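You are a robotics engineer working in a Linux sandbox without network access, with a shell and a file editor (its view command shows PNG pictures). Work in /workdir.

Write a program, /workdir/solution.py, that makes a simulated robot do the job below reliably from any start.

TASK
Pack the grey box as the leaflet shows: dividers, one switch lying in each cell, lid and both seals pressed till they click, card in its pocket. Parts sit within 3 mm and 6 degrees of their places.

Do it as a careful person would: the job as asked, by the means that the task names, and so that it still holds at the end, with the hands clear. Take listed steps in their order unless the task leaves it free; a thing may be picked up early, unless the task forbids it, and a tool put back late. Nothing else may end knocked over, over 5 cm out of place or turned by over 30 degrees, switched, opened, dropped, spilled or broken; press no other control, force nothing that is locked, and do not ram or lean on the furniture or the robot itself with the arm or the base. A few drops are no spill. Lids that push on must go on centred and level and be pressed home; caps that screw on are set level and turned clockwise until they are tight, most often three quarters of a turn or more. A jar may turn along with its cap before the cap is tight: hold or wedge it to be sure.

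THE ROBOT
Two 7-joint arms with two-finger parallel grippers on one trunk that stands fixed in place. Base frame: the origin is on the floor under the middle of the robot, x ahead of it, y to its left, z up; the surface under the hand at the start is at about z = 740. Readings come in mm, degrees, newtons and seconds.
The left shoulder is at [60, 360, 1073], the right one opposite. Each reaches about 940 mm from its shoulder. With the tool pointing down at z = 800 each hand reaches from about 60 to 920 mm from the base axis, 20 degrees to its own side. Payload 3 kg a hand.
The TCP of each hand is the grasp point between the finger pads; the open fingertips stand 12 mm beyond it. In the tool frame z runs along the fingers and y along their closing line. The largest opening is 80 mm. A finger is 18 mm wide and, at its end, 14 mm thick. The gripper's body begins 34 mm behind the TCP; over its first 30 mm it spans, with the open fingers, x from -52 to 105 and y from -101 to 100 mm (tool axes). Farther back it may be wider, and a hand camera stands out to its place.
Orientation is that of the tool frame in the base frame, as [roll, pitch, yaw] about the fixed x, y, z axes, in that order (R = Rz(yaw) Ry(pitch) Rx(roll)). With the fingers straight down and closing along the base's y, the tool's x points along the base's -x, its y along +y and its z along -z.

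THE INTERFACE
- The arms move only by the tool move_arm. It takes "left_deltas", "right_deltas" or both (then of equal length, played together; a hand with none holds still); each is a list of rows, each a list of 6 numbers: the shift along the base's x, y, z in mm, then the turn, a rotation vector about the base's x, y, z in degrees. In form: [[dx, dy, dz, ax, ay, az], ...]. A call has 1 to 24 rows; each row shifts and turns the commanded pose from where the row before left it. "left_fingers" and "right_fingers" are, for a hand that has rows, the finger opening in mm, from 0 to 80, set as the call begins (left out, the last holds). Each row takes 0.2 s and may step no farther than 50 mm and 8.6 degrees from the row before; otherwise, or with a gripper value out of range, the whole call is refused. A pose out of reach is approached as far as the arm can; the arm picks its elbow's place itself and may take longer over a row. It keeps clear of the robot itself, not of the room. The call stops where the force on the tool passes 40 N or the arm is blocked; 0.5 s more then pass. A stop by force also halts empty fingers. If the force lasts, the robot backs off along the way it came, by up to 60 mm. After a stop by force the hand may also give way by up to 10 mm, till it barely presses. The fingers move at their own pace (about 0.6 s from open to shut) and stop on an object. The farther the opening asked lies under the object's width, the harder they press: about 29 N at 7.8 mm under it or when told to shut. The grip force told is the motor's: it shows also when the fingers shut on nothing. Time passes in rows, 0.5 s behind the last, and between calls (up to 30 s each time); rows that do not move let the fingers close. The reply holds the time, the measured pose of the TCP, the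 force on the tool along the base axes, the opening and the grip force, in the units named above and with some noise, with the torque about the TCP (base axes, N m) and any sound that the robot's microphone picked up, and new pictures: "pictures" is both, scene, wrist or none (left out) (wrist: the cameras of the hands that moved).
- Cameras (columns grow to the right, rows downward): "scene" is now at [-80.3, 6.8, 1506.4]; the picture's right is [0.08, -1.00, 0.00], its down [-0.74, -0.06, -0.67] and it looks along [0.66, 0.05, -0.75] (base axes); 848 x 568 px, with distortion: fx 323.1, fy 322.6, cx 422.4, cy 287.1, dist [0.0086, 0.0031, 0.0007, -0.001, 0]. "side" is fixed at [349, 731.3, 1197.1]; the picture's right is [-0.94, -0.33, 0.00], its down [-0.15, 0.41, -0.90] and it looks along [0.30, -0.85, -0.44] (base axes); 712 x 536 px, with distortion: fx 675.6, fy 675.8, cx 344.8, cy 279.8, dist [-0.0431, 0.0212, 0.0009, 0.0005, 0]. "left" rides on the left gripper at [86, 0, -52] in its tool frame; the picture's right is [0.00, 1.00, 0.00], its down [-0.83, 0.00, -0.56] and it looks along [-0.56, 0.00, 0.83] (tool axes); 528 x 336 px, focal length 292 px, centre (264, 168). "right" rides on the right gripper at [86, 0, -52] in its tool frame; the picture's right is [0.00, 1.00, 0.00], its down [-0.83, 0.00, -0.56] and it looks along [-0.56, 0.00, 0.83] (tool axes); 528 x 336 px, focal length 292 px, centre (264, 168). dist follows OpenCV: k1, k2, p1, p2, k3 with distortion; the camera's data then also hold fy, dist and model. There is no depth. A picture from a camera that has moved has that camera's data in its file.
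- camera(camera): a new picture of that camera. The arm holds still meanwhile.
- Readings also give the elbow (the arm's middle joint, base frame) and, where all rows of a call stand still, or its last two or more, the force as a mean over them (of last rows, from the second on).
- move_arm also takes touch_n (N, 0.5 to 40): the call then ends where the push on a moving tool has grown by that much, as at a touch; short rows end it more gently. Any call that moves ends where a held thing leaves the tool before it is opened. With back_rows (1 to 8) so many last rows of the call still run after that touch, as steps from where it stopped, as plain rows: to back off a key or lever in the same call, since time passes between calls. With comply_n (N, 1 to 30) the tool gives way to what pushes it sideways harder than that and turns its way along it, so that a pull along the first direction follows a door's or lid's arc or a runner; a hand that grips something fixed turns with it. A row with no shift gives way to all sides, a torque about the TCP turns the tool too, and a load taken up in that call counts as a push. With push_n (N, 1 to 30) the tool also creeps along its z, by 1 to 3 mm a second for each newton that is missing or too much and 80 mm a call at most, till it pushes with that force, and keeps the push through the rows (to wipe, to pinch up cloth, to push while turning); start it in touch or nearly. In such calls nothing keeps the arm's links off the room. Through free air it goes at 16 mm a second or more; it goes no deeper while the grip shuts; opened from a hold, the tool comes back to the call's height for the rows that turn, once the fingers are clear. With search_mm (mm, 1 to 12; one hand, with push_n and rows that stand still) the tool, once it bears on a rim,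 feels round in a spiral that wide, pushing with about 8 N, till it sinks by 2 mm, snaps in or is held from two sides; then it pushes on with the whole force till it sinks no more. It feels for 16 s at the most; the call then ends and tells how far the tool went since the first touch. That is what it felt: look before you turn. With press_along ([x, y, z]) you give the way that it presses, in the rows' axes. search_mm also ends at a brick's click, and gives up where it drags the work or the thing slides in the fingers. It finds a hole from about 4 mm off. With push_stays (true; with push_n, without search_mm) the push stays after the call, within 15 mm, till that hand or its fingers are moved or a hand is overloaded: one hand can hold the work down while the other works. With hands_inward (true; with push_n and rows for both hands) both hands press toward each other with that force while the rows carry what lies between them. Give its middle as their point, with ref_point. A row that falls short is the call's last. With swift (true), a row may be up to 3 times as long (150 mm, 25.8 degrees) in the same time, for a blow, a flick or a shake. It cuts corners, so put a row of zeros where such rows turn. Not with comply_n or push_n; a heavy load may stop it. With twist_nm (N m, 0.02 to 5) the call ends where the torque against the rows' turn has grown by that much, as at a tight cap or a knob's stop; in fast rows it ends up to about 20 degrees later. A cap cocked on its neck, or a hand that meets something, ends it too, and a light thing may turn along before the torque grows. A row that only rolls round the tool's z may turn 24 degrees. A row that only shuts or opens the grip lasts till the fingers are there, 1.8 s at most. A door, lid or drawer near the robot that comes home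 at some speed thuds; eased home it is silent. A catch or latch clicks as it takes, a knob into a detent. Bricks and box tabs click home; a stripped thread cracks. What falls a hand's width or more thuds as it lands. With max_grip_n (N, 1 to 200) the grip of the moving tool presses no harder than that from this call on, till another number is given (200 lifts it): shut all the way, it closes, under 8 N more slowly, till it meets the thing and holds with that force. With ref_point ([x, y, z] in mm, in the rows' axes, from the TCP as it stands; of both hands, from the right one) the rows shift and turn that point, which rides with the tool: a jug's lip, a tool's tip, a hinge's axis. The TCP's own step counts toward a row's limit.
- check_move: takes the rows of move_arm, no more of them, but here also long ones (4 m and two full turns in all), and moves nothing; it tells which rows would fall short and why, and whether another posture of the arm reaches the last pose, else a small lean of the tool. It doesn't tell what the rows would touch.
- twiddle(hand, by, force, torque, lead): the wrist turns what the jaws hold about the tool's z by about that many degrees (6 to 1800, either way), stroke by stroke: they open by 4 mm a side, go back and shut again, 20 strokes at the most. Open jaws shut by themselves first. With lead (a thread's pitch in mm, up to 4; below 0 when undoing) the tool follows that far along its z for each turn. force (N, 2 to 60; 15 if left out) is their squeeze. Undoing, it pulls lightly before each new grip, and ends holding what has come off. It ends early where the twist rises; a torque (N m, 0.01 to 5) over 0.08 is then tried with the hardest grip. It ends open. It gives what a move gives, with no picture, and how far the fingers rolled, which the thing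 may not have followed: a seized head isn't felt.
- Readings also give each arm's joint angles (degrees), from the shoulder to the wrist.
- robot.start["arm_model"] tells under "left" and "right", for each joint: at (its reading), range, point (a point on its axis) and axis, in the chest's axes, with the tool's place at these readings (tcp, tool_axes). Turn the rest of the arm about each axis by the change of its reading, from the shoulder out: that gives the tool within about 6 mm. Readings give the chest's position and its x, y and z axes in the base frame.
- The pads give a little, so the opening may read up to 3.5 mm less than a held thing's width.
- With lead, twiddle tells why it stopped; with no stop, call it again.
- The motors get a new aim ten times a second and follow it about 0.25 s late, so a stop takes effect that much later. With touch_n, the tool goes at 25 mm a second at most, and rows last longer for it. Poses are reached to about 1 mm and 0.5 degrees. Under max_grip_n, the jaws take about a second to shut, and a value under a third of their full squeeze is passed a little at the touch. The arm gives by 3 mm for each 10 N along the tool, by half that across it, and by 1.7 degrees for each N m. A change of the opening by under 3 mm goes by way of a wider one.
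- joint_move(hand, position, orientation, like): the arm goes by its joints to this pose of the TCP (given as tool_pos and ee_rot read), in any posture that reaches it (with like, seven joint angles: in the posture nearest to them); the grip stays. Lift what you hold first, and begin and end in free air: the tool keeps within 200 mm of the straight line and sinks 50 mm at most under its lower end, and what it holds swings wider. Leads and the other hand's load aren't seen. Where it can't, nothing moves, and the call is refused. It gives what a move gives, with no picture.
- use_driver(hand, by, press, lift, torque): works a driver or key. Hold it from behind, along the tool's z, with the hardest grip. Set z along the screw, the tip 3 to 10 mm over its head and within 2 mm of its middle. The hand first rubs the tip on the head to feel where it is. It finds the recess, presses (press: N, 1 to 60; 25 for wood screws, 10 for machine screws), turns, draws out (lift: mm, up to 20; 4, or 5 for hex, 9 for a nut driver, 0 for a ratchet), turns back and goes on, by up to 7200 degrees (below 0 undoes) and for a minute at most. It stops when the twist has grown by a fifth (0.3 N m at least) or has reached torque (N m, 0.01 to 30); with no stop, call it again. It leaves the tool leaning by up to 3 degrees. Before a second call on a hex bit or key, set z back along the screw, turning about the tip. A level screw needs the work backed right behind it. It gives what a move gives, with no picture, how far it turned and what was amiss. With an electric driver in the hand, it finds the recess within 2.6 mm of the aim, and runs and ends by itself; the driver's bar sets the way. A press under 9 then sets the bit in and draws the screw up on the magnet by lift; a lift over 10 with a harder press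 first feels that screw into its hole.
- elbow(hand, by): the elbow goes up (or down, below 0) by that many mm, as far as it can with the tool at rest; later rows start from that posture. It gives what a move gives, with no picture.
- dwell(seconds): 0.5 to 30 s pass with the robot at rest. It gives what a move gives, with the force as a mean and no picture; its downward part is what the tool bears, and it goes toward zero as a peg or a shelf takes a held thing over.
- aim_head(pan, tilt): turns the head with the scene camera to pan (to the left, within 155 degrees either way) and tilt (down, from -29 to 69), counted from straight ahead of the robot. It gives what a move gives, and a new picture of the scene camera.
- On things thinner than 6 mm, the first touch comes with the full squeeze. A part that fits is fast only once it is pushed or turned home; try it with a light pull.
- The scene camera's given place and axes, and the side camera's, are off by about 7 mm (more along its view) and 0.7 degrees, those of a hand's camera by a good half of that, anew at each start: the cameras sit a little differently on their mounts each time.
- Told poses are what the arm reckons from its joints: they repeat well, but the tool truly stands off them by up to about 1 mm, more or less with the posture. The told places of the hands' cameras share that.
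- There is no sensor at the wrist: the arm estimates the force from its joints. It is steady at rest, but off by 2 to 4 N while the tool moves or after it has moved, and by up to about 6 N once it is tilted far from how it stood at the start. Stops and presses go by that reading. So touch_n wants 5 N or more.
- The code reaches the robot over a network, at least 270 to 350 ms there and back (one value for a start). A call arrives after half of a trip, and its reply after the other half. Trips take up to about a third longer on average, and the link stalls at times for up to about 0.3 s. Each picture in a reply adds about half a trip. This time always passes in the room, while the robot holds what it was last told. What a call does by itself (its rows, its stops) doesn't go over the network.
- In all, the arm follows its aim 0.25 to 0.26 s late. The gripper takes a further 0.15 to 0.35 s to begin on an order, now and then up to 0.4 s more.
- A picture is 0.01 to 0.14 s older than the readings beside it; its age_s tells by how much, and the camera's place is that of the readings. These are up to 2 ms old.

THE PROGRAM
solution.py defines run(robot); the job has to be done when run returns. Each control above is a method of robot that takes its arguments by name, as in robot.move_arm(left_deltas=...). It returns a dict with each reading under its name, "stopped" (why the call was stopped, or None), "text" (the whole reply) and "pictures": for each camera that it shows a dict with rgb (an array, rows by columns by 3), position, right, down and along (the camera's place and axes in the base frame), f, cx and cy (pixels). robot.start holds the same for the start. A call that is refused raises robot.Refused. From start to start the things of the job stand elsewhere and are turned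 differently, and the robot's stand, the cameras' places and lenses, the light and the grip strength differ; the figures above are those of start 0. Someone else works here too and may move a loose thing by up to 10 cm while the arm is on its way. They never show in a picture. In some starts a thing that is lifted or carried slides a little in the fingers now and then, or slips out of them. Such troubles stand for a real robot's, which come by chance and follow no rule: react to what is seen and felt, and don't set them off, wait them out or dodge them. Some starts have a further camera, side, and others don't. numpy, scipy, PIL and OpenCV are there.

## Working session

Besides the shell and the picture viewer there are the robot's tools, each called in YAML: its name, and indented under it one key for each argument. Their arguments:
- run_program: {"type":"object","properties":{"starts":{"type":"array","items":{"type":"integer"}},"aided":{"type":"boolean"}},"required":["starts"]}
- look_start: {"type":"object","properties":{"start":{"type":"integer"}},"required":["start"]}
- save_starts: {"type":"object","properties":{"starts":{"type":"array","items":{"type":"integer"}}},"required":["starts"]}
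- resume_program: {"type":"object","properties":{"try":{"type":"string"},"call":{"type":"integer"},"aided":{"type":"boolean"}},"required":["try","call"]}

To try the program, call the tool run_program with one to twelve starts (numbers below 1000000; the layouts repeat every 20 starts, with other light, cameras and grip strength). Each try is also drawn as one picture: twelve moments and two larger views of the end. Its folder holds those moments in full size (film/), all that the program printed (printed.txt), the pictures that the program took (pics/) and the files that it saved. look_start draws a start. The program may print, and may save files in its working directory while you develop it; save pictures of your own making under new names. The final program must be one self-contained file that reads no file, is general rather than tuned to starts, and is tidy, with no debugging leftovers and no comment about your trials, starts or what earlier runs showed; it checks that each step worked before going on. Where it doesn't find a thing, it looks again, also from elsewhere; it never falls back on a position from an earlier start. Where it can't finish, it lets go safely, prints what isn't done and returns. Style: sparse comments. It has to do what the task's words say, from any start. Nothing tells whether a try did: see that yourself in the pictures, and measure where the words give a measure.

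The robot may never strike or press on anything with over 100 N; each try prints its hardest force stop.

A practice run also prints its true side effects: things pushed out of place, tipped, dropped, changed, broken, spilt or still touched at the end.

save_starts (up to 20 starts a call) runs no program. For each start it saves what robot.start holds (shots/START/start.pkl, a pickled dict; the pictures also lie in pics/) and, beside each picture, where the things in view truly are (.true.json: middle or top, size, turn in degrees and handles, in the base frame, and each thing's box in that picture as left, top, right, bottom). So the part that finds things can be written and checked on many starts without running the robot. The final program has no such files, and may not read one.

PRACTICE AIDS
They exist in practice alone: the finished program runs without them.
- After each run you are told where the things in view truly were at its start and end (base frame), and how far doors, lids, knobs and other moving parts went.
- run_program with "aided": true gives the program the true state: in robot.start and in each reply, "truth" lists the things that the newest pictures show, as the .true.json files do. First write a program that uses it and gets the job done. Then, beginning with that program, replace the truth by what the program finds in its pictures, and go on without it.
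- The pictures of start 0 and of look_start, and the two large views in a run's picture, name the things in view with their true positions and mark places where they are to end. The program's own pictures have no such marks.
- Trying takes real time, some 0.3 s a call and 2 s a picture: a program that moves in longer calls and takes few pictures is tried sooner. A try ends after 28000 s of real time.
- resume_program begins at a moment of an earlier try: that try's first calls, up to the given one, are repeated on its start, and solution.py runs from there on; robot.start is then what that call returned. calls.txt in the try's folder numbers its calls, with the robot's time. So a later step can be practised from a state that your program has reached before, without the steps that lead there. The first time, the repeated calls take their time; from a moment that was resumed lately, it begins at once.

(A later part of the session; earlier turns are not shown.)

```bash
cd /workdir; cat src/h_task.py
```

```text
# ---------------------------------------------------------------- the job

class Packer:
    def __init__(self, robot):
        self.arms = [Arm(robot, 'left'), Arm(robot, 'right')]
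        self.bench = Bench(self.arms)
        self.part = self.slot = None
        self.audited = False

    def todo(self):
        return [slot for slot in LEAFLET if not any(part.slot is slot for part in self.bench.parts)]

    def work(self):
        self.bench.survey()
        tries, trouble = Counter(), Trouble('a part does not stay in its place')
        while self.todo():
            kind = self.todo()[0].kind
            tries[len(self.todo())] += 1
            if max(tries.values()) > 24:
                raise trouble
            if not self.bench.loose(kind):
                self.bench.seek(kind)
            try:
                if self.part:
                    self.recover()
                elif kind is BOX_LID and not self.audited:
                    self.audit()
                else:
                    self.advance()
            except Trouble as latest:
                trouble = latest
                note('TROUBLE', trouble)  # dev

    def choose(self):
        """The planner for the easiest of the parts that are due, once all of their kind are shared out to slots."""
        bench, due = self.bench, self.todo()[0]
        parts = bench.loose(due.kind)
        crowdings = [bench.crowding(part) for part in parts]
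        planners = np.array([[Planner(bench, part, slot, crowding) for part, crowding in zip(parts, crowdings)]
                             for slot in self.todo()[:len(parts)] if slot.kind is due.kind])
        costs = np.array([[min([plan.cost for plan in p.direct] + [AWKWARD + 5]) for p in row] for row in planners])
        costs = costs * [[1 + 0.2 * (row[0].slot.step == due.step)] for row in planners]
        pairs = [pair for pair in zip(*linear_sum_assignment(costs)) if planners[pair].slot.step == due.step]
        strays = [p for p in planners.flat if bench.over_box(p.part) and p.slot.step == due.step]
        return min(strays, key=lambda p: norm(p.part.middle - (bench.box @ p.slot.places[0])[:3, 3]),
                   default=planners[min(pairs, key=lambda pair: costs[pair])])

    def advance(self):
        """Packs one part of the leaflet's present step, or brings it into a better place."""
        planner = self.choose()
        part, self.part, self.slot, self.audited = planner.part, planner.part, planner.slot, False
        for plan in planner.plans():
            note('PLAN', part.kind.name, plan.move.how, plan.cost, plan.arm.side, six_of(part.pose)[[0, 1, 5]], six_of(plan.move.goal)[[0, 1, 5]], 'hold', plan.hold.width, yaw_of(plan.hold.grasp @ DOWN).round(), norm(lean_of(part.pose @ plan.hold.grasp)).round())  # dev
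            self.bench.use(plan.arm)
            start, end = part.pose @ plan.hold.grasp, self.goal_of(plan.move) @ plan.hold.grasp
            if plan.arm.reaches(start @ shift(z=-70), start, raised(start, 60), raised(end, 60), end):
                if self.bench.measured_by is not plan.arm and not self.bench.over_box(part):
                    self.bench.measure_box(plan.arm)
                self.pick(plan.arm, part, plan.hold)
                self.bring(part)
                self.part = None
                return
        raise Trouble(f'a {part.kind.name} is out of reach')

    def goal_of(self, move):
        return self.bench.box @ move.goal if move.how == 'pack' else move.goal

    def bring(self, part, may_pack=True):
        """Goes on with a held part, as it now sits in the fingers, until the hands are empty."""
        for _ in range(6):
            arm = next((arm for arm in self.arms if arm.load), None)
            if not arm:
                return
            self.bench.use(arm)
            planner = Planner(self.bench, part, self.slot, self.bench.crowding(part))
            move = next((move for move in planner.moves(arm, Hold(part.grasp, part.width), may_pack)
                         if arm.reaches(*arm.way(self.goal_of(move) @ part.grasp, 90))), None)
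            if not move:
                break
            note('MOVE', move.how, move.cost, arm.side, six_of(move.goal))  # dev
            {'pack': self.pack, 'set down': self.set_down, 'hand over': self.hand_over}[move.how](arm, part, move)
        raise Trouble(f'no way was found for a {part.kind.name}')

    def recover(self):
        self.bring(self.part, may_pack=False)
        part, self.part = self.part, None
        self.find_again(part)

    def find_again(self, part):
        self.bench.parts.remove(part)
        found = self.bench.seek(part.kind, part.pose)
        found.tried, found.corrections = part.tried, part.corrections
        self.admit(found)

    def admit(self, part):
        """Counts a part as packed if it lies well within the tolerance of a free place."""
        part.slot = None
        for slot in self.todo():
            for place in slot.places if slot.kind is part.kind and not part.kind.presses else ():
                off = step_between(*(pose @ shift(*part.shape.middle) for pose in (self.bench.box @ place, part.pose)))
                if norm(off) < 15: note('ADMIT', part.kind.name, six_of(inv(self.bench.box @ place) @ part.pose))  # dev
                if max(norm(off[:3] / (3, 3, 4)), norm(off[3:] / 6)) < min(0.75 + 0.1 * part.corrections, 1):
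                    part.slot, part.place = slot, place
                    return
        part.corrections += self.bench.over_box(part)

    def audit(self):
        """A last look at the switches before the lid hides them."""
        bench = self.bench
        views = bench.circle(*bench.box[:2, 3])
        if not bench.track_box(views):
            bench.measure_box(views[0].arm)
            return
        self.audited = True
        for part in [part for part in bench.parts if part.slot and part.kind is DOOR_SWITCH]:
            self.check(views, part)

    def pick(self, arm, part, hold):
        bench = self.bench
        lookout = part.pose @ hold.grasp @ shift(z=-70)
        if hold.width <= 3:
            lookout = min((upright(*part.middle + (0, 0, 85), arm.twist(lookout)[0] + aside) for aside in (70, -70)), key=arm.strain)
        view = arm.look(*bench.route(arm, raised(lookout, max(0, TABLE + 90 - lookout[2, 3]))), fingers=80)
        if bench.over_box(part):
            bench.track_box([view], 1.5)
        if not bench.track([view], part):
            raise Trouble(f'a {part.kind.name} is not where it was')
        bench.chart(view)
        part.tried.append(id(hold))
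        self.seize(arm, part, hold)
        part.tried.clear()
        arm.go(raised(arm.aim, 40 if bench.over_box(part) else 20), pace=7)

    def seize(self, arm, part, hold):
        tool = part.pose @ hold.tip @ hold.grasp
        arm.go(tool @ shift(z=-70), tool @ shift(z=-45), fingers=hold.width + hold.room, rest=2)
        if not (arm.feel(tool @ shift(z=-15)) or arm.feel(tool)) or norm(step_between(tool, arm.pose)[:3]) < 2.5:
            if part.kind.racked and hold.width > 3:
                arm.feel(tool @ shift(z=6), force=5, pace=2)
            opening = arm.grip(0, 8 if part.kind is KANBAN and hold.width > 3 else 200)
            note('   grip', opening, arm.force)  # dev
            if max(hold.width - 2.5, hold.width / 4) < opening < hold.width + 1.5:
                along_pads = six_of(inv(tool) @ arm.pose) * (1, 0, 1, 0, 1, 0)
                part.grasp, part.width, arm.load = hold.grasp @ nudge(along_pads), hold.width, part
                return
            arm.grip(max(opening + 4, hold.width + hold.room))
        arm.go(arm.aim @ shift(z=-70), pace=20)
        raise Trouble(f'the fingers missed a {part.kind.name}')

    def measure(self, view, part):
        """Finds how a part sits in the fingers, between which it may have slid or swung."""
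        def fitted(pitch, spread):
            pads = view.tool @ shift(z=6)
            return Fit([view], part.shape, pads @ turn(y=pitch) @ shift(z=-6) @ inv(part.grasp), spread, frame=pads)

        slide = {PUSH_SEAL: 0.4, KANBAN: 2.5}.get(part.kind, 1)
        fit = fitted(0, (slide, 0.5, 0.3, 0.3, 1, 0.3))
        note('held', part.kind.name, fit.support, fit.count, fit.x, view.opening, fit=fit)  # dev
        swung = [fitted(pitch, (1.5 * slide, 0.5, 3, 0.3, 8, 0.3)) for pitch in (0, 15, -15, 30, -30)]
        fit = max([fit] + [f for f in swung if f.support > fit.support + 0.15], key=lambda f: f.evidence)
        if fit in swung: note('  SWUNG', fit.support, fit.count, six_of(inv(view.tool) @ fit.pose @ part.grasp), fit=fit)  # dev
        part.pose, part.grasp = fit.pose, inv(fit.pose) @ view.tool

    def carry(self, arm, part, pose):
        view = arm.look(*self.bench.route(arm, pose @ part.grasp), pace=30)
        self.measure(view, part)
        return view

    def lower(self, arm, part, goal, stages):
        for x, y, height in stages:
            if arm.feel(raised(goal @ shift(x, y) @ part.grasp, height)):
                break

    def set_down(self, arm, part, move):
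        self.carry(arm, part, raised(move.goal, 55))
        self.lower(arm, part, move.goal, descent(25, 10, -1.5))
        if part.kind.racked and tilt_of(move.goal) < 1:
            arm.press(12)
        arm.release()
        arm.go(arm.aim @ shift(z=-45), pace=15)

    def hand_over(self, arm, part, move):
        self.carry(arm, part, move.goal)
        taker = self.bench.other(arm)
        taker.go(*taker.way(part.pose @ move.hold.grasp @ shift(z=-150), 200))
        self.seize(taker, part, move.hold)
        arm.release()
        arm.go(arm.aim @ shift(z=-150), pace=25)
        self.bench.measure_box(taker)

    def insert(self, arm, part, goal):
        """Lowers a part into its seat; tells whether it got there."""
        def gap():
            return (arm.pose - goal @ part.grasp)[2, 3]

        self.lower(arm, part, goal, part.kind.stages)
        note('   gap', gap())  # dev
        if part.kind in (SHORT_DIVIDER, LONG_DIVIDER) and gap() < 14:
            arm.press(12)
        if part.kind in (BOX_LID, KANBAN) and 2 < gap() < 14:
            arm.press(7)
        if gap() < (7 if part.kind is PUSH_SEAL else 3):
            return True
        arm.go(raised(arm.aim, part.kind.hover - gap()), pace=8)
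        return False

    def snap(self, arm, goal):
        """Presses on a seal with the shut fingers, since they would meet the lid first if they held it."""
        top = goal[:3, 3] + (0, 0, SEAL.corners[:, 2].max())
        arm.go(shift(*top - arm.aim[:3, 3] + (0, 0, 9)) @ arm.aim @ shift(z=-12), fingers=0, rest=3)
        if not arm.click(PUSH_SEAL.presses):
            arm.go(raised(arm.aim, 35), pace=15)
            raise Trouble('a seal did not click')

    def pack(self, arm, part, move):
        bench, kind, place = self.bench, part.kind, move.goal
        seat = place @ kind.lean
        for offset in ((0, 0), (0, 0), (0.9, 0.4), (-0.9, -0.4), (0.9, -0.4), (-0.9, 0.4)):
            view = self.carry(arm, part, shift(-110 * (kind is BOX_LID), 0, kind.hover) @ bench.box @ seat)
            if not kind.fits(part.grasp):
                return
            arm.clicked = False
            if bench.track_box([view], 0.8):
                if kind is BOX_LID:
                    arm.go(raised(bench.box @ seat @ part.grasp, kind.hover), pace=30)
                if self.insert(arm, part, bench.box @ seat @ shift(*offset)):
                    break
            if kind is not BOX_LID:
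                bench.measure_box(arm)
        else:
            bench.measured_by = None
            raise Trouble(f'a {kind.name} does not go in')
        if kind is BOX_LID and not arm.click(kind.presses):
            raise Trouble('the lid did not click')
        arm.release(3.2 if kind is DOOR_SWITCH else 8)
        arm.go(arm.aim @ shift(z=-16), pace=8)
        if kind is PUSH_SEAL:
            self.snap(arm, bench.box @ place)
        part.slot, part.place, self.part = self.slot, place, None
        arm.go(raised(arm.aim, 30), pace=15)
        view = bench.measure_box(arm)
        note('DONE', kind.name)  # dev
        if not kind.presses:
            self.check([view], part)

    def check(self, views, part):
        if self.bench.track(views, part):
            self.admit(part)
        else:
            self.find_again(part)

    def finish(self):
        with suppress(Trouble):
            self.bring(self.part, may_pack=False)
        for arm in self.arms:
            with suppress(Trouble):
                if arm.load:
                    arm.feel(raised(arm.aim, arm.table - arm.aim[2, 3]))
                    arm.release()
                self.bench.park(arm)


def run(robot):
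    packer = Packer(robot)
    try:
        packer.work()
    except (Trouble, robot.Refused) as trouble:
        steps = dict.fromkeys(slot.step for slot in packer.todo())
        print(f'Stopped: {trouble}. Not done: {", ".join(steps)}.')
    packer.finish()
```

```bash
cd /workdir; cat src/a_geometry.py src/b_models.py src/d_arm.py src/e_kinds.py
```

```text
"""Packs the switch box: dividers, six switches, lid, two seals and the kanban card.

Lengths are in mm, angles in degrees. A pose is a 4 x 4 matrix in the base frame.
"""
import itertools
from collections import Counter, namedtuple
from contextlib import suppress
from functools import cache, cached_property

import cv2
import numpy as np
from scipy.ndimage import gaussian_filter1d
from scipy.optimize import least_squares, linear_sum_assignment
from scipy.spatial import ConvexHull
from scipy.spatial.transform import Rotation


# ---------------------------------------------------------------- poses

def shift(x=0.0, y=0.0, z=0.0):
    pose = np.eye(4)
    pose[:3, 3] = x, y, z
    return pose


def turn(x=0.0, y=0.0, z=0.0):
    pose = np.eye(4)
    pose[:3, :3] = cv2.Rodrigues(np.radians([x, y, z]))[0]
    return pose


def raised(pose, by):
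    return shift(z=by) @ pose


def nudge(six):
    return shift(*six[:3]) @ turn(*six[3:])


def six_of(pose):
    return np.r_[pose[:3, 3], Rotation.from_matrix(pose[:3, :3]).as_rotvec(degrees=True)]


def inv(pose):
    return np.linalg.inv(pose)


def apply(pose, points):
    return np.asarray(points, float) @ pose[:3, :3].T + pose[:3, 3]


def yaw_of(pose):
    return np.degrees(np.arctan2(pose[1, 0], pose[0, 0]))


def tilt_of(pose):
    return np.degrees(np.arccos(np.clip(pose[2, 2], -1, 1)))


def levelled(pose, pivot):
    """The pose turned upright about one of its own points."""
    return shift(*apply(pose, pivot)) @ turn(z=yaw_of(pose)) @ shift(*-np.array(pivot))


def wrap(angle, period=360):
    return (angle + period / 2) % period - period / 2


def norm(vectors):
    return np.linalg.norm(vectors, axis=-1)


def unit(vector):
    return vector / max(norm(vector), 1e-9)


def step_between(a, b):
    """The shift and the turn, both in base axes, that take pose a to pose b."""
    return np.r_[b[:3, 3] - a[:3, 3], Rotation.from_matrix(b[:3, :3] @ a[:3, :3].T).as_rotvec(degrees=True)]


def stepped(pose, step):
    moved = turn(*step[3:]) @ pose
    moved[:3, 3] = pose[:3, 3] + step[:3]
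    return moved


# ---------------------------------------------------------------- shapes

class Solid:
    """A convex body of one colour, with sample points along its edges."""

    def __init__(self, corners, paint, spacing=2.5):
        self.corners, self.paint = np.array(corners, float), paint
        hull = ConvexHull(self.corners)
        self.area = hull.area
        self.planes = np.unique(hull.equations.round(5) + 0.0, axis=0)
        samples = []
        for face, others in enumerate(hull.neighbors):
            for k, other in enumerate(others):
                first, second = hull.equations[[face, other], :3]
                if other < face or first @ second > 0.9999:
                    continue
                a, b = self.corners[np.delete(hull.simplices[face], k)]
                count = max(1, int(norm((b - a) / spacing)))
                samples += [[a + (b - a) * (i + 0.5) / count, (b - a) / norm(b - a), first, second]
                            for i in range(count)]
        self.samples = np.array(samples)


def block(xs, ys, zs, paint, spacing=2.5):
    return Solid(list(itertools.product(xs, ys, zs)), paint, spacing)


def ring(centre, radius, axis, count=20):
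    angles = (np.arange(count) + 0.5) * 2 * np.pi / count
    circle = np.c_[np.cos(angles), np.sin(angles)] * radius
    return np.insert(circle, axis, 0, axis=1) + centre


class Shape:
    """A union of solids. Lines are further closed outlines drawn on it, each with the normal of its face."""

    def __init__(self, solids, lines=()):
        self.solids, self.lines = solids, lines
        self.corners = np.vstack([s.corners for s in solids])
        self.middle = (self.corners.min(0) + self.corners.max(0)) / 2
        self.radius = norm(self.corners - self.middle).max()
        self.planes = np.vstack([s.planes for s in solids])
        self.starts = np.cumsum([0] + [len(s.planes) for s in solids[:-1]])
        samples = np.vstack([s.samples for s in solids])
        paints = np.concatenate([[s.paint] * len(s.samples) for s in solids])
        point, _, first, second = samples.transpose(1, 0, 2)
        seam = np.zeros(len(point), bool)
        for a, b in ((first, second), (second, first)):
            onward = b - a * np.sum(a * b, 1, keepdims=True)
            seam |= self.clearance(point + 0.3 * onward / norm(onward)[:, None] - 0.02 * a) < 0
        samples, paints = list(samples[~seam]), list(paints[~seam])
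        for outline, normal in lines:
            for a, b in zip(outline, np.roll(outline, 1, 0)):
                samples.append([(a + b) / 2, (b - a) / norm(b - a), normal, normal])
                paints.append('line')
        self.point, self.tangent, self.first, self.second = np.array(samples, float).transpose(1, 0, 2)
        self.paint = np.array(paints)
        sharp = np.sum(self.first * self.second, 1) < 0.8
        self.crease = sharp & ~np.isin(self.paint, ('black', 'pink')) | (self.paint == 'line')

    def clearance(self, points):
        """About how far each point is outside the shape; below zero inside."""
        heights = points @ self.planes[:, :3].T + self.planes[:, 3]
        return np.maximum.reduceat(heights, self.starts, axis=1).min(1)

    def hides(self, points, eye, margin=-0.05):
        """How much of the way from each point to the eye lies behind the shape, grown by margin; zero if none."""
        near = points @ self.planes[:, :3].T + self.planes[:, 3] - margin
        slope = eye @ self.planes[:, :3].T + self.planes[:, 3] - margin - near
        slope[np.abs(slope) < 1e-9] = 1e-9
        cross = -near / slope
        enter = np.maximum.reduceat(np.where(slope < 0, cross, 0), self.starts, axis=1).clip(0)
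        leave = np.minimum.reduceat(np.where(slope > 0, cross, 1), self.starts, axis=1).clip(None, 1)
        return np.max(leave * (enter < leave), axis=1)

    def filling(self, dice, count):
        """Random points inside the shape, and the paint of each."""
        shares = np.array([solid.area for solid in self.solids])
        solids = np.repeat(self.solids, np.int32(count * shares / shares.sum() + 1))
        points = [dice.dirichlet([1.3 / len(s.corners)] * len(s.corners)) @ s.corners for s in solids]
        return np.array(points), [s.paint for s in solids]

    def rests(self):
        """The turns in which the shape can lie on a level surface."""
        planes = np.unique(ConvexHull(self.corners).equations.round(4), axis=0)
        centre = np.average([s.corners.mean(0) for s in self.solids], 0, [s.area for s in self.solids])
        feet = centre - planes[:, :3] * (planes @ np.r_[centre, 1])[:, None]
        steady = planes[np.max(feet @ planes[:, :3].T + planes[:, 3], 1) < 0.5]
        return np.array([Rotation.align_vectors([(0, 0, -1)], [plane[:3]])[0].as_matrix() for plane in steady])

    def edges_from(self, eye):
        """Indices of the edge samples that show from the eye."""
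        sight = eye - self.point
        first, second = np.sum(sight * self.first, 1) > 0, np.sum(sight * self.second, 1) > 0
        index = np.flatnonzero((first != second) | (first & second & self.crease))
        return index[self.hides(self.point[index], eye) <= 0]


def joined(base, bodies):
    """One shape made of a base and of others, each at its pose on it."""
    solids = [Solid(apply(pose, solid.corners), solid.paint) for shape, pose in bodies for solid in shape.solids]
    lines = [(apply(pose, outline), normal) for shape, pose in bodies for outline, normal in shape.lines]
    return Shape(base.solids + solids, [*base.lines, *lines])


# ---------------------------------------------------------------- the parts, each about the middle of its foot

def box_shape():
    solids = [block((-95, 95), (-55, 55), (0, 4), 'grey'),
              block((-36.5, 36.5), (-64.3, -58), (1, 26.5), 'grey'),
              block((-36.5, 36.5), (-70, -68.5), (1, 18), 'grey')]
    for s in (1, -1):
        lug = [(s * x, y, z) for x, z in ((98, 12), (98, 33), (118, 33), (118, 26)) for y in (-13, 13)]
        solids += [block((-98, 98), (s * 55, s * 58), (0, 40), 'grey'),
                   block((s * 95, s * 98), (-55, 55), (0, 40), 'grey'),
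                   block((s * 36.5, s * 40.5), (-70, -58), (1, 27.5), 'grey'),
                   Solid(lug, 'grey')]
    return Shape(solids, [(ring((x, 0, 33), 3.75, 2, 12), (0, 0, 1)) for x in (-110, 110)])


def divider_shape(half, slots, mouth):
    """A plate with slots that open at the height mouth and end half way up."""
    neck = mouth + np.sign(16 - mouth) * 3
    solids = [block((-half, half), (-1.5, 1.5), (16, 32 - mouth), 'pale', 1.5)]
    for low, high in zip([-half] + slots, slots + [half]):
        a, b = low in slots, high in slots
        solids.append(Solid([(x, y, z) for gap, z in ((1.9, 16), (1.9, neck), (4.5, mouth))
                             for x in (low + a * gap, high - b * gap) for y in (-1.5, 1.5)], 'pale', 1.5))
    return Shape(solids)


def switch_shape():
    def turned(*rings):
        return Solid(np.vstack([ring((x, y, 11.1), radius, 1, 16) for x, y, radius in rings]), 'black', 1.5)

    return Shape([turned((-14, -9.8, 11.1), (-14, -2.4, 11.1), (14.5, -9.8, 10.5), (14.5, -2.4, 10.5)),
                  turned((-13.4, -9.8, 8.6), (-13.4, -12.3, 10.3), (-13.4, -17.7, 4.7)),
                  turned((-13.4, -17.7, 4.7), (-13.4, -21.2, 4.7)),
                  block((-20.1, -7.5), (-2.4, 21.1), (4.6, 17.6), 'white', 1.5),
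                  block((-7.5, -4.6), (-2.4, 12.6), (4.6, 17.6), 'white', 1.5),
                  block((-4.6, 3.4), (-2.4, 15.2), (4.6, 17.6), 'white', 1.5)])


def lid_shape():
    solids = [block((-100.9, 100.9), (-60.95, 60.95), (0, 9.1), 'yellow'),
              block((-29.5, 29.5), (-4.75, 4.75), (9.1, 25), 'yellow')]
    solids += [block((s * 100.9, s * 118), (-13.1, 13.1), (0, 4.55), 'yellow') for s in (1, -1)]
    return Shape(solids, [(ring((x, 0, 4.55), 3.8, 2, 12), (0, 0, 1)) for x in (-110, 110)])


def seal_shape():
    def turned(*rings):
        return Solid(np.vstack([ring((0, 0, z), radius, 2) for z, radius in rings]), 'red', 1.5)

    return Shape([turned((13, 6.85), (25, 6.85)), turned((0, 1.2), (3, 2.3), (13, 2.3))])


def finger_shape(opening):
    solids = []
    for s in (1, -1):
        pad = s * opening / 2
        solids += [block((-8.8, 8.8), (pad, pad + s * 14.6), (-8, TIP), 'black'),
                   Solid([(x * half, pad + s * y, z) for half, thick, z in ((8.8, 14.6, -8), (10.5, 28, -30), (10.5, 28, -45))
                          for x in (1, -1) for y in (0, thick)], 'white', 4)]
    return Shape(solids)


@cache
def hand_shape(opening):
    """The fingers, the gripper's body, the camera on its stalk and the wrist."""
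    body = [(i * x, j * y, z) for x, y, z in ((21, 93, -34), (23, 102, -42), (26, 104, -100)) for i in (1, -1) for j in (1, -1)]
    wrist = np.vstack([ring((0, 0, z), radius, 2, 12) for z, radius in ((-45, 54), (-260, 66))])
    return Shape(finger_shape(opening).solids + [Solid(body, 'white', 8), Solid(wrist, 'white', 13),
                                                 block((72, 113), (-18, 18), (-90, -48), 'black', 8),
                                                 block((20, 72), (-18, 18), (-115, -60), 'black', 8)])


def finger_marks(opening):
    """The white strips beside the pads, which the hand's camera always sees."""
    return Shape([block((8.49, 8.5), (s * (opening / 2 + 9.57), s * (opening / 2 + 14.57)), (-5.8, 9.83), 'white', 0.5)
                  for s in (1, -1)])


TABLE = 740.0
TIP = 10.5
DOWN = turn(y=180)
MOUNT = shift(86.3, 0, -52.1) @ turn(y=-34.2) @ turn(z=90)
BOX, SWITCH, LID, SEAL = box_shape(), switch_shape(), lid_shape(), seal_shape()
SHORT, LONG = divider_shape(54.5, [0], 32), divider_shape(94.5, [-32.17, 32.17], 0)
CARD = Shape([block((-36, 36), (-1, 1), (0, 50), 'pink', (1.5, 0.08, 1.5))])
RACK = Shape([block((-70, 70), (-9, 112), (0, 3), 'grey')])
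RACK_ROWS = ((CARD, 0), (SHORT, 35), (SHORT, 69), (LONG, 103))
FULL_RACK = joined(RACK, [(shape, shift(0, behind, 3)) for shape, behind in RACK_ROWS])


# ---------------------------------------------------------------- an arm

class Trouble(Exception):
    """A step did not go as it should."""


def upright(x, y, z, heading=0.0):
    return shift(x, y, z) @ turn(z=heading) @ DOWN


def lean_of(pose):
    """The shortest turn that takes straight down to the tool's z."""
    return unit(np.cross((0, 0, -1), pose[:3, 2])) * (180 - tilt_of(pose))


class Arm:
    def __init__(self, robot, side):
        self.robot, self.side = robot, side
        self.sign = 1 if side == 'left' else -1
        self.shoulder = np.array([60, 360 * self.sign, 1073])
        self.mount, self.table = MOUNT, TABLE
        self.load, self.clicked = None, False
        self.read(robot.start)
        self.aim, self.easy_joints = self.pose, self.joints

    def read(self, reply):
        self.pose = shift(*reply[f'{self.side}_tool_pos'])
        self.pose[:3, :3] = Rotation.from_euler('xyz', reply[f'{self.side}_ee_rot'], degrees=True).as_matrix()
        self.opening, self.joints = reply[f'{self.side}_opening'], list(reply[f'{self.side}_joint angles'])
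        self.force = np.array(reply[f'{self.side}_wrist_force'])
        self.clicked |= any(sound in str(reply.get('heard')) for sound in ('snap', 'click'))

    def twist(self, pose):
        """The tool's heading, counted so that the wrist can turn there, and how far that is from mid-range."""
        out = pose[:3, 3] - self.shoulder
        middle = np.degrees(np.arctan2(out[1], out[0])) - 45 * self.sign
        off = wrap(yaw_of(turn(*-lean_of(pose)) @ pose @ DOWN) - middle)
        return middle + off, abs(off)

    def path(self, start, goal, pace=45.0, swing=8.0):
        a, b = (np.r_[pose[:3, 3], lean_of(pose), self.twist(pose)[0]] for pose in (start, goal))
        count = int(max(norm((b - a)[:3]) / pace, norm((b - a)[3:]) / swing) + 0.999999)
        return [shift(*p[:3]) @ turn(*p[3:6]) @ turn(z=p[6]) @ DOWN for p in np.linspace(a, b, count + 1)]

    def rows(self, goals, *speeds):
        paths = [self.path(a, b, *speeds) for a, b in zip((self.aim,) + goals, goals)]
        return [step_between(a, b).tolist() for path in paths for a, b in zip(path, path[1:])]

    def go(self, *goals, pace=45.0, rest=0, fingers=None, look=False, **options):
        rows = self.rows(goals, pace) + [[0] * 6] * (rest + look) or [[0] * 6]
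        if fingers is not None:
            options[f'{self.side}_fingers'] = float(fingers)
        for first in range(0, len(rows), 24):
            if look and first + 24 >= len(rows):
                options['pictures'] = 'wrist'
            reply = self.robot.move_arm(**{f'{self.side}_deltas': rows[first:first + 24]}, **options)
            self.read(reply)
            short = any('out of reach' in key for key in reply)
            if reply['stopped'] or short:
                break
        self.aim = goals[-1] if goals else self.aim
        lag = step_between(self.aim, self.pose)
        if reply['stopped'] or norm(lag[:3]) > 2.5:
            self.aim = stepped(self.aim, lag * (1, 1, 1, 0, 0, 0))
        if norm(lag[3:]) > 1.2:
            self.aim = stepped(self.aim, lag * (0, 0, 0, 1, 1, 1))
        if self.load:
            self.load.pose = self.pose @ inv(self.load.grasp)
            if self.opening < self.load.width / 4:
                self.load = None
                raise Trouble('a part slipped out of the fingers')
        if reply['stopped'] and not {'touch_n', 'push_n'} & set(options):
            raise Trouble(reply['stopped'])
        if short and not look and norm(lag) > 3:
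            raise Trouble(f'the {self.side} arm fell short')
        return reply

    def look(self, *goals, **options):
        return View(self, self.go(*goals, look=True, **options)['pictures'][self.side])

    def way(self, goal, height):
        """Up, across and down, so that the tool travels at least this high over the table."""
        level = max(self.table + height, min(self.aim[2, 3], goal[2, 3]))
        return [raised(pose, max(0, level - pose[2, 3])) for pose in (self.aim, goal)] + [goal]

    def feel(self, *goals, force=7.0, pace=5.0):
        """A slow move that ends at a touch; tells whether it did. The next move makes up for the arm's lag."""
        touched = self.go(*goals, pace=pace, touch_n=force)['stopped'] is not None
        if touched: note('   feel', touched, step_between(goals[-1], self.pose), self.force)  # dev
        self.aim = stepped(self.aim, step_between(self.aim, self.pose) * (0.5, 0.5, 0.5, 0, 0, 0))
        return touched

    def grip(self, opening, force=200):
        self.go(fingers=min(opening, 80), max_grip_n=force)
        return self.opening

    def release(self, room=10.0):
        self.load = None
        self.grip(self.opening + room)

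    def press(self, force):
        """Pushes down and takes off the sideways force that this raises.

        Beyond the 30 N that can be asked for, the arm's give of 0.3 mm a newton makes up the rest.
        """
        if force <= 30:
            self.go(rest=6, push_n=force, press_along=[0, 0, -1])
        deeper = np.clip(0.3 * (force - norm(self.force)), 0, 1.5) if force > 30 else 0
        if force > 12:
            self.go(shift(*0.13 * self.force[:2], -deeper) @ self.aim, rest=3)
        note('   press', force, self.pose[:3, 3], self.force, self.clicked)  # dev

    def click(self, forces):
        """Presses harder and harder until a click has been heard, then eases off."""
        for force in itertools.takewhile(lambda _: not self.clicked, forces):
            self.press(force)
        self.press(4)
        return self.clicked

    def unwind(self):
        """Brings the elbow, which wanders in wide turns of the wrist, back over the arm."""
        angles = Rotation.from_matrix(self.aim[:3, :3]).as_euler('xyz', degrees=True)
        with suppress(self.robot.Refused):
            self.read(self.robot.joint_move(hand=self.side, position=self.aim[:3, 3].tolist(),
                                            orientation=angles.tolist(), like=self.easy_joints))
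        note('UNWIND', self.side, self.joints, step_between(self.aim, self.pose))  # dev

    def strain(self, pose):
        """A cost that grows toward the end of the arm's reach and of the wrist's turn."""
        axis = pose[:3, 2]
        flange = pose[:3, 3] - 207 * axis - self.shoulder
        along = flange @ axis
        stretch = np.hypot(along, norm(flange - along * axis) - 88)
        twist = self.twist(pose)[1]
        if not 240 < stretch < 716 or twist > 157:
            return np.inf
        return 7 * ramp(stretch, 630, 716) ** 2 + 3 * ramp(twist, 100, 157) ** 2 + stretch / 500

    def reaches(self, *goals):
        reply = self.robot.check_move(**{f'{self.side}_deltas': self.rows(goals, 300, 80)[:24]})
        if f'{self.side} hand would fall short' in reply: note('   check', reply.get(f'{self.side} hand would fall short'))  # dev
        return f'{self.side} hand would fall short' not in reply


# ---------------------------------------------------------------- how the parts are held and where they go

# grasp is the tool's pose in the part's frame, width what lies between the pads and room how much wider they open.
# tip is how the part tips as the fingers shut on it.
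Hold = namedtuple('Hold', 'grasp width cost room tip', defaults=[0.0, 10.0, np.eye(4)])
Slot = namedtuple('Slot', 'step kind places')


def pinches(point, frames, pitches, width, cost=0.0, back=6.0, room=10.0):
    """Holds that close along the y of each frame, pitched about it, with the TCP that far back from the point."""
    return [Hold(shift(*point) @ frame @ DOWN @ turn(y=pitch) @ shift(z=-back), width, cost, room)
            for frame in frames for pitch in pitches]


def rocked(angle, y, z):
    """A turn toward +y about the line along x at this y and z."""
    return shift(0, y, z) @ turn(x=-angle) @ shift(0, -y, -z)


def descent(*heights, x=0.0, y=0.0):
    return [(x, y, height) for height in heights]


class Kind:
    """A part goes into the box in one of its grasps; the other holds serve to bring it into a better place first.

    It is lowered by way of the stages, each an offset from its seat, and is let go with the given lean.
    presses are the forces to try, if it has to click.
    """

    def __init__(self, name, shape, grasps, others, stages, presses=(), lean=np.eye(4)):
        self.name, self.shape, self.grasps = name, shape, grasps
        self.stages, self.hover, self.presses, self.lean = stages, stages[0][2], presses, lean
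        self.racked, self.stands = shape in (SHORT, LONG, CARD), shape not in (SEAL, CARD)
        self.holds = grasps + [hold for hold in others if
                               hand_shape(hold.width + 2).clearance(apply(inv(hold.grasp), shape.point)).min() > 0]
        ticks = [np.linspace(-half, half, int(half / 2) + 2) for half in shape.corners[:, :2].max(0)]
        self.footprint = np.array(list(itertools.product(*ticks, [0])))

    def fits(self, grasp):
        """Whether the part can go into the box as it is held."""
        steps = np.array([step_between(hold.grasp, grasp) for hold in self.grasps])
        return np.any((norm(steps[:, :3]) < 5) & (norm(steps[:, 3:]) < 5.5))

    def tidied(self, pose, box):
        """Of the poses that look alike, the one that suits the holds and places; upright if it nearly is."""
        if self.shape is SEAL:
            pose = pose @ turn(z=np.degrees(np.arctan2(pose[2, 1], pose[2, 0])))
        if self.racked:
            pose = max((pose @ way for way in ALONG_Y), key=lambda turned: turned[:3, 0] @ box[:3, 0])
        return levelled(pose, self.shape.middle) if tilt_of(pose) < 4 else pose


AHEAD, ABOUT = [np.eye(4)], [turn(z=180)]
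ALONG_Y, ALONG_X = AHEAD + ABOUT, [turn(z=90), turn(z=-90)]
ALONG_Z, ANY_SIDE = [turn(x=90), turn(x=-90)], [turn(z=yaw) for yaw in range(0, 360, 15)]
STRAIGHT, LEANING, ROUND = (0, 10, -10), (20, -20, 30, -30, 40, -40), range(0, 360, 15)


def divider_kind(name, shape, off, pitches):
    grasps = pinches((-off, 0, 24), AHEAD, pitches, 3) + pinches((off, 0, 24), ABOUT, pitches, 3)
    others = []
    for x in np.array([-1, -0.4, 0.4, 1]) * shape.corners[:, 0].max() * 0.8:
        others += pinches((x, 0, 16), ALONG_Y, ROUND, 3, cost=1, back=13)
        others += pinches((x, 0, 16), ALONG_Z, (0, 180), 32, cost=3, back=TIP, room=8)
    return Kind(name, shape, grasps, others, descent(48, 39, 33) + [(2, 0, 32.5), (-2, 0, 31.5)] + descent(30, -3))


def switch_kind():
    """A switch is held by its cover. In a cell it is tipped, so that the opening fingers clear the wall."""
    grasps = pinches((14.5, -6.1, 19), AHEAD, STRAIGHT, 7.4) + pinches((14.5, -6.1, 19), ABOUT, STRAIGHT, 7.4, cost=3)
    grasps += [hold._replace(room=room, cost=hold.cost + 7 - room / 2, tip=rocked(angle, -6.1, 17)) for hold in grasps
               for angle, room in ((0, 6), (6, 6), (8, 4.5), (10, 10), (-10, 10), (-6, 6))]
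    others = (pinches((14.5, -6.1, 19), ALONG_Y, LEANING, 7.4, cost=1, back=4)
              + pinches((14.5, -6.1, 11.1), ALONG_Y, ROUND, 7.4, cost=1, back=12)
              + pinches((-8.35, 8, 11.1), ALONG_X, ROUND, 23.5, cost=1, back=8)
              + pinches((-13.8, 11, 11.1), ALONG_Z, ROUND, 13, cost=2, back=8)
              + pinches((6, -6.1, 11.1), ALONG_Z, ROUND, 21.6, cost=3, back=8)
              + pinches((0, -6.1, 11.1), ALONG_X, ROUND, 49.4, cost=5, back=7))
    return Kind('switch', SWITCH, grasps, others, descent(46, 40, 15, 0), lean=shift(y=0.2) @ rocked(10, -2.4, 0))


SHORT_DIVIDER = divider_kind('short divider', SHORT, 16, STRAIGHT + LEANING[:2])
LONG_DIVIDER = divider_kind('long divider', LONG, 12, STRAIGHT)
DOOR_SWITCH = switch_kind()
BOX_LID = Kind('lid', LID, pinches((0, 0, 17), ALONG_Y, STRAIGHT + LEANING[:2], 9.8),
               pinches((0, 0, 19), ALONG_Y, LEANING[2:], 9.8),
               descent(28, 18, 10, 4), (20, 27, 30, 33, 35, 37))
PUSH_SEAL = Kind('seal', SEAL, pinches((0, 0, 21.5), ANY_SIDE, STRAIGHT + LEANING[:4], 13.2),
                 pinches((0, 0, 2.5), ALONG_Y, ROUND, 4.6, back=7)
                 + pinches((0, 0, 20), ALONG_Y, ROUND, 13.2, cost=1, back=7),
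                 descent(28, 22, 16, 4), (7, 10, 14, 18))
KANBAN = Kind('card', CARD, pinches((0, 0, 47), ALONG_Y, STRAIGHT, 1.5),
              [hold for point in itertools.product((-27, 27), [0], (9, 41)) for hold in pinches(point, ALONG_Y, ROUND, 1.5, 1)]
              + pinches((0, 0, 11), ALONG_X, (90, -90), 72, cost=4, back=TIP, room=8),
              descent(46, 36, 27, 19, y=-0.7) + descent(16, 0), lean=shift(y=-0.1) @ rocked(3, 0, 0))


def slots(step, kind, points, turns):
    return [Slot(step, kind, [shift(*point) @ way for way in turns]) for point in points]


LEAFLET = (slots('the short dividers', SHORT_DIVIDER, [(x, 0, 4) for x in (-32.17, 32.17)], ALONG_X)
           + slots('the long divider', LONG_DIVIDER, [(0, 0, 4)], AHEAD)
           + slots('the back row of switches', DOOR_SWITCH, [(x, 28.25, 4) for x in (-64.33, 0, 64.33)], AHEAD)
           + slots('the front row of switches', DOOR_SWITCH, [(x, -28.25, 4) for x in (-64.33, 0, 64.33)], AHEAD)
           + slots('the lid', BOX_LID, [(0, 0, 33.6)], ALONG_Y)
           + slots('the seals', PUSH_SEAL, [(x, 0, 25.2) for x in (-110, 110)], ANY_SIDE[::2])
           + slots('the card', KANBAN, [(0, -66.4, 4)], AHEAD))


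class Part:
    """grasp is the tool's pose in the part's frame while it is held; place is its pose in the box's once packed."""

    def __init__(self, kind, pose):
        self.kind, self.shape, self.pose = kind, kind.shape, pose
        self.grasp = self.width = self.slot = self.place = None
        self.tried, self.corrections = [], 0

    @property
    def middle(self):
        return apply(self.pose, self.shape.middle)
```

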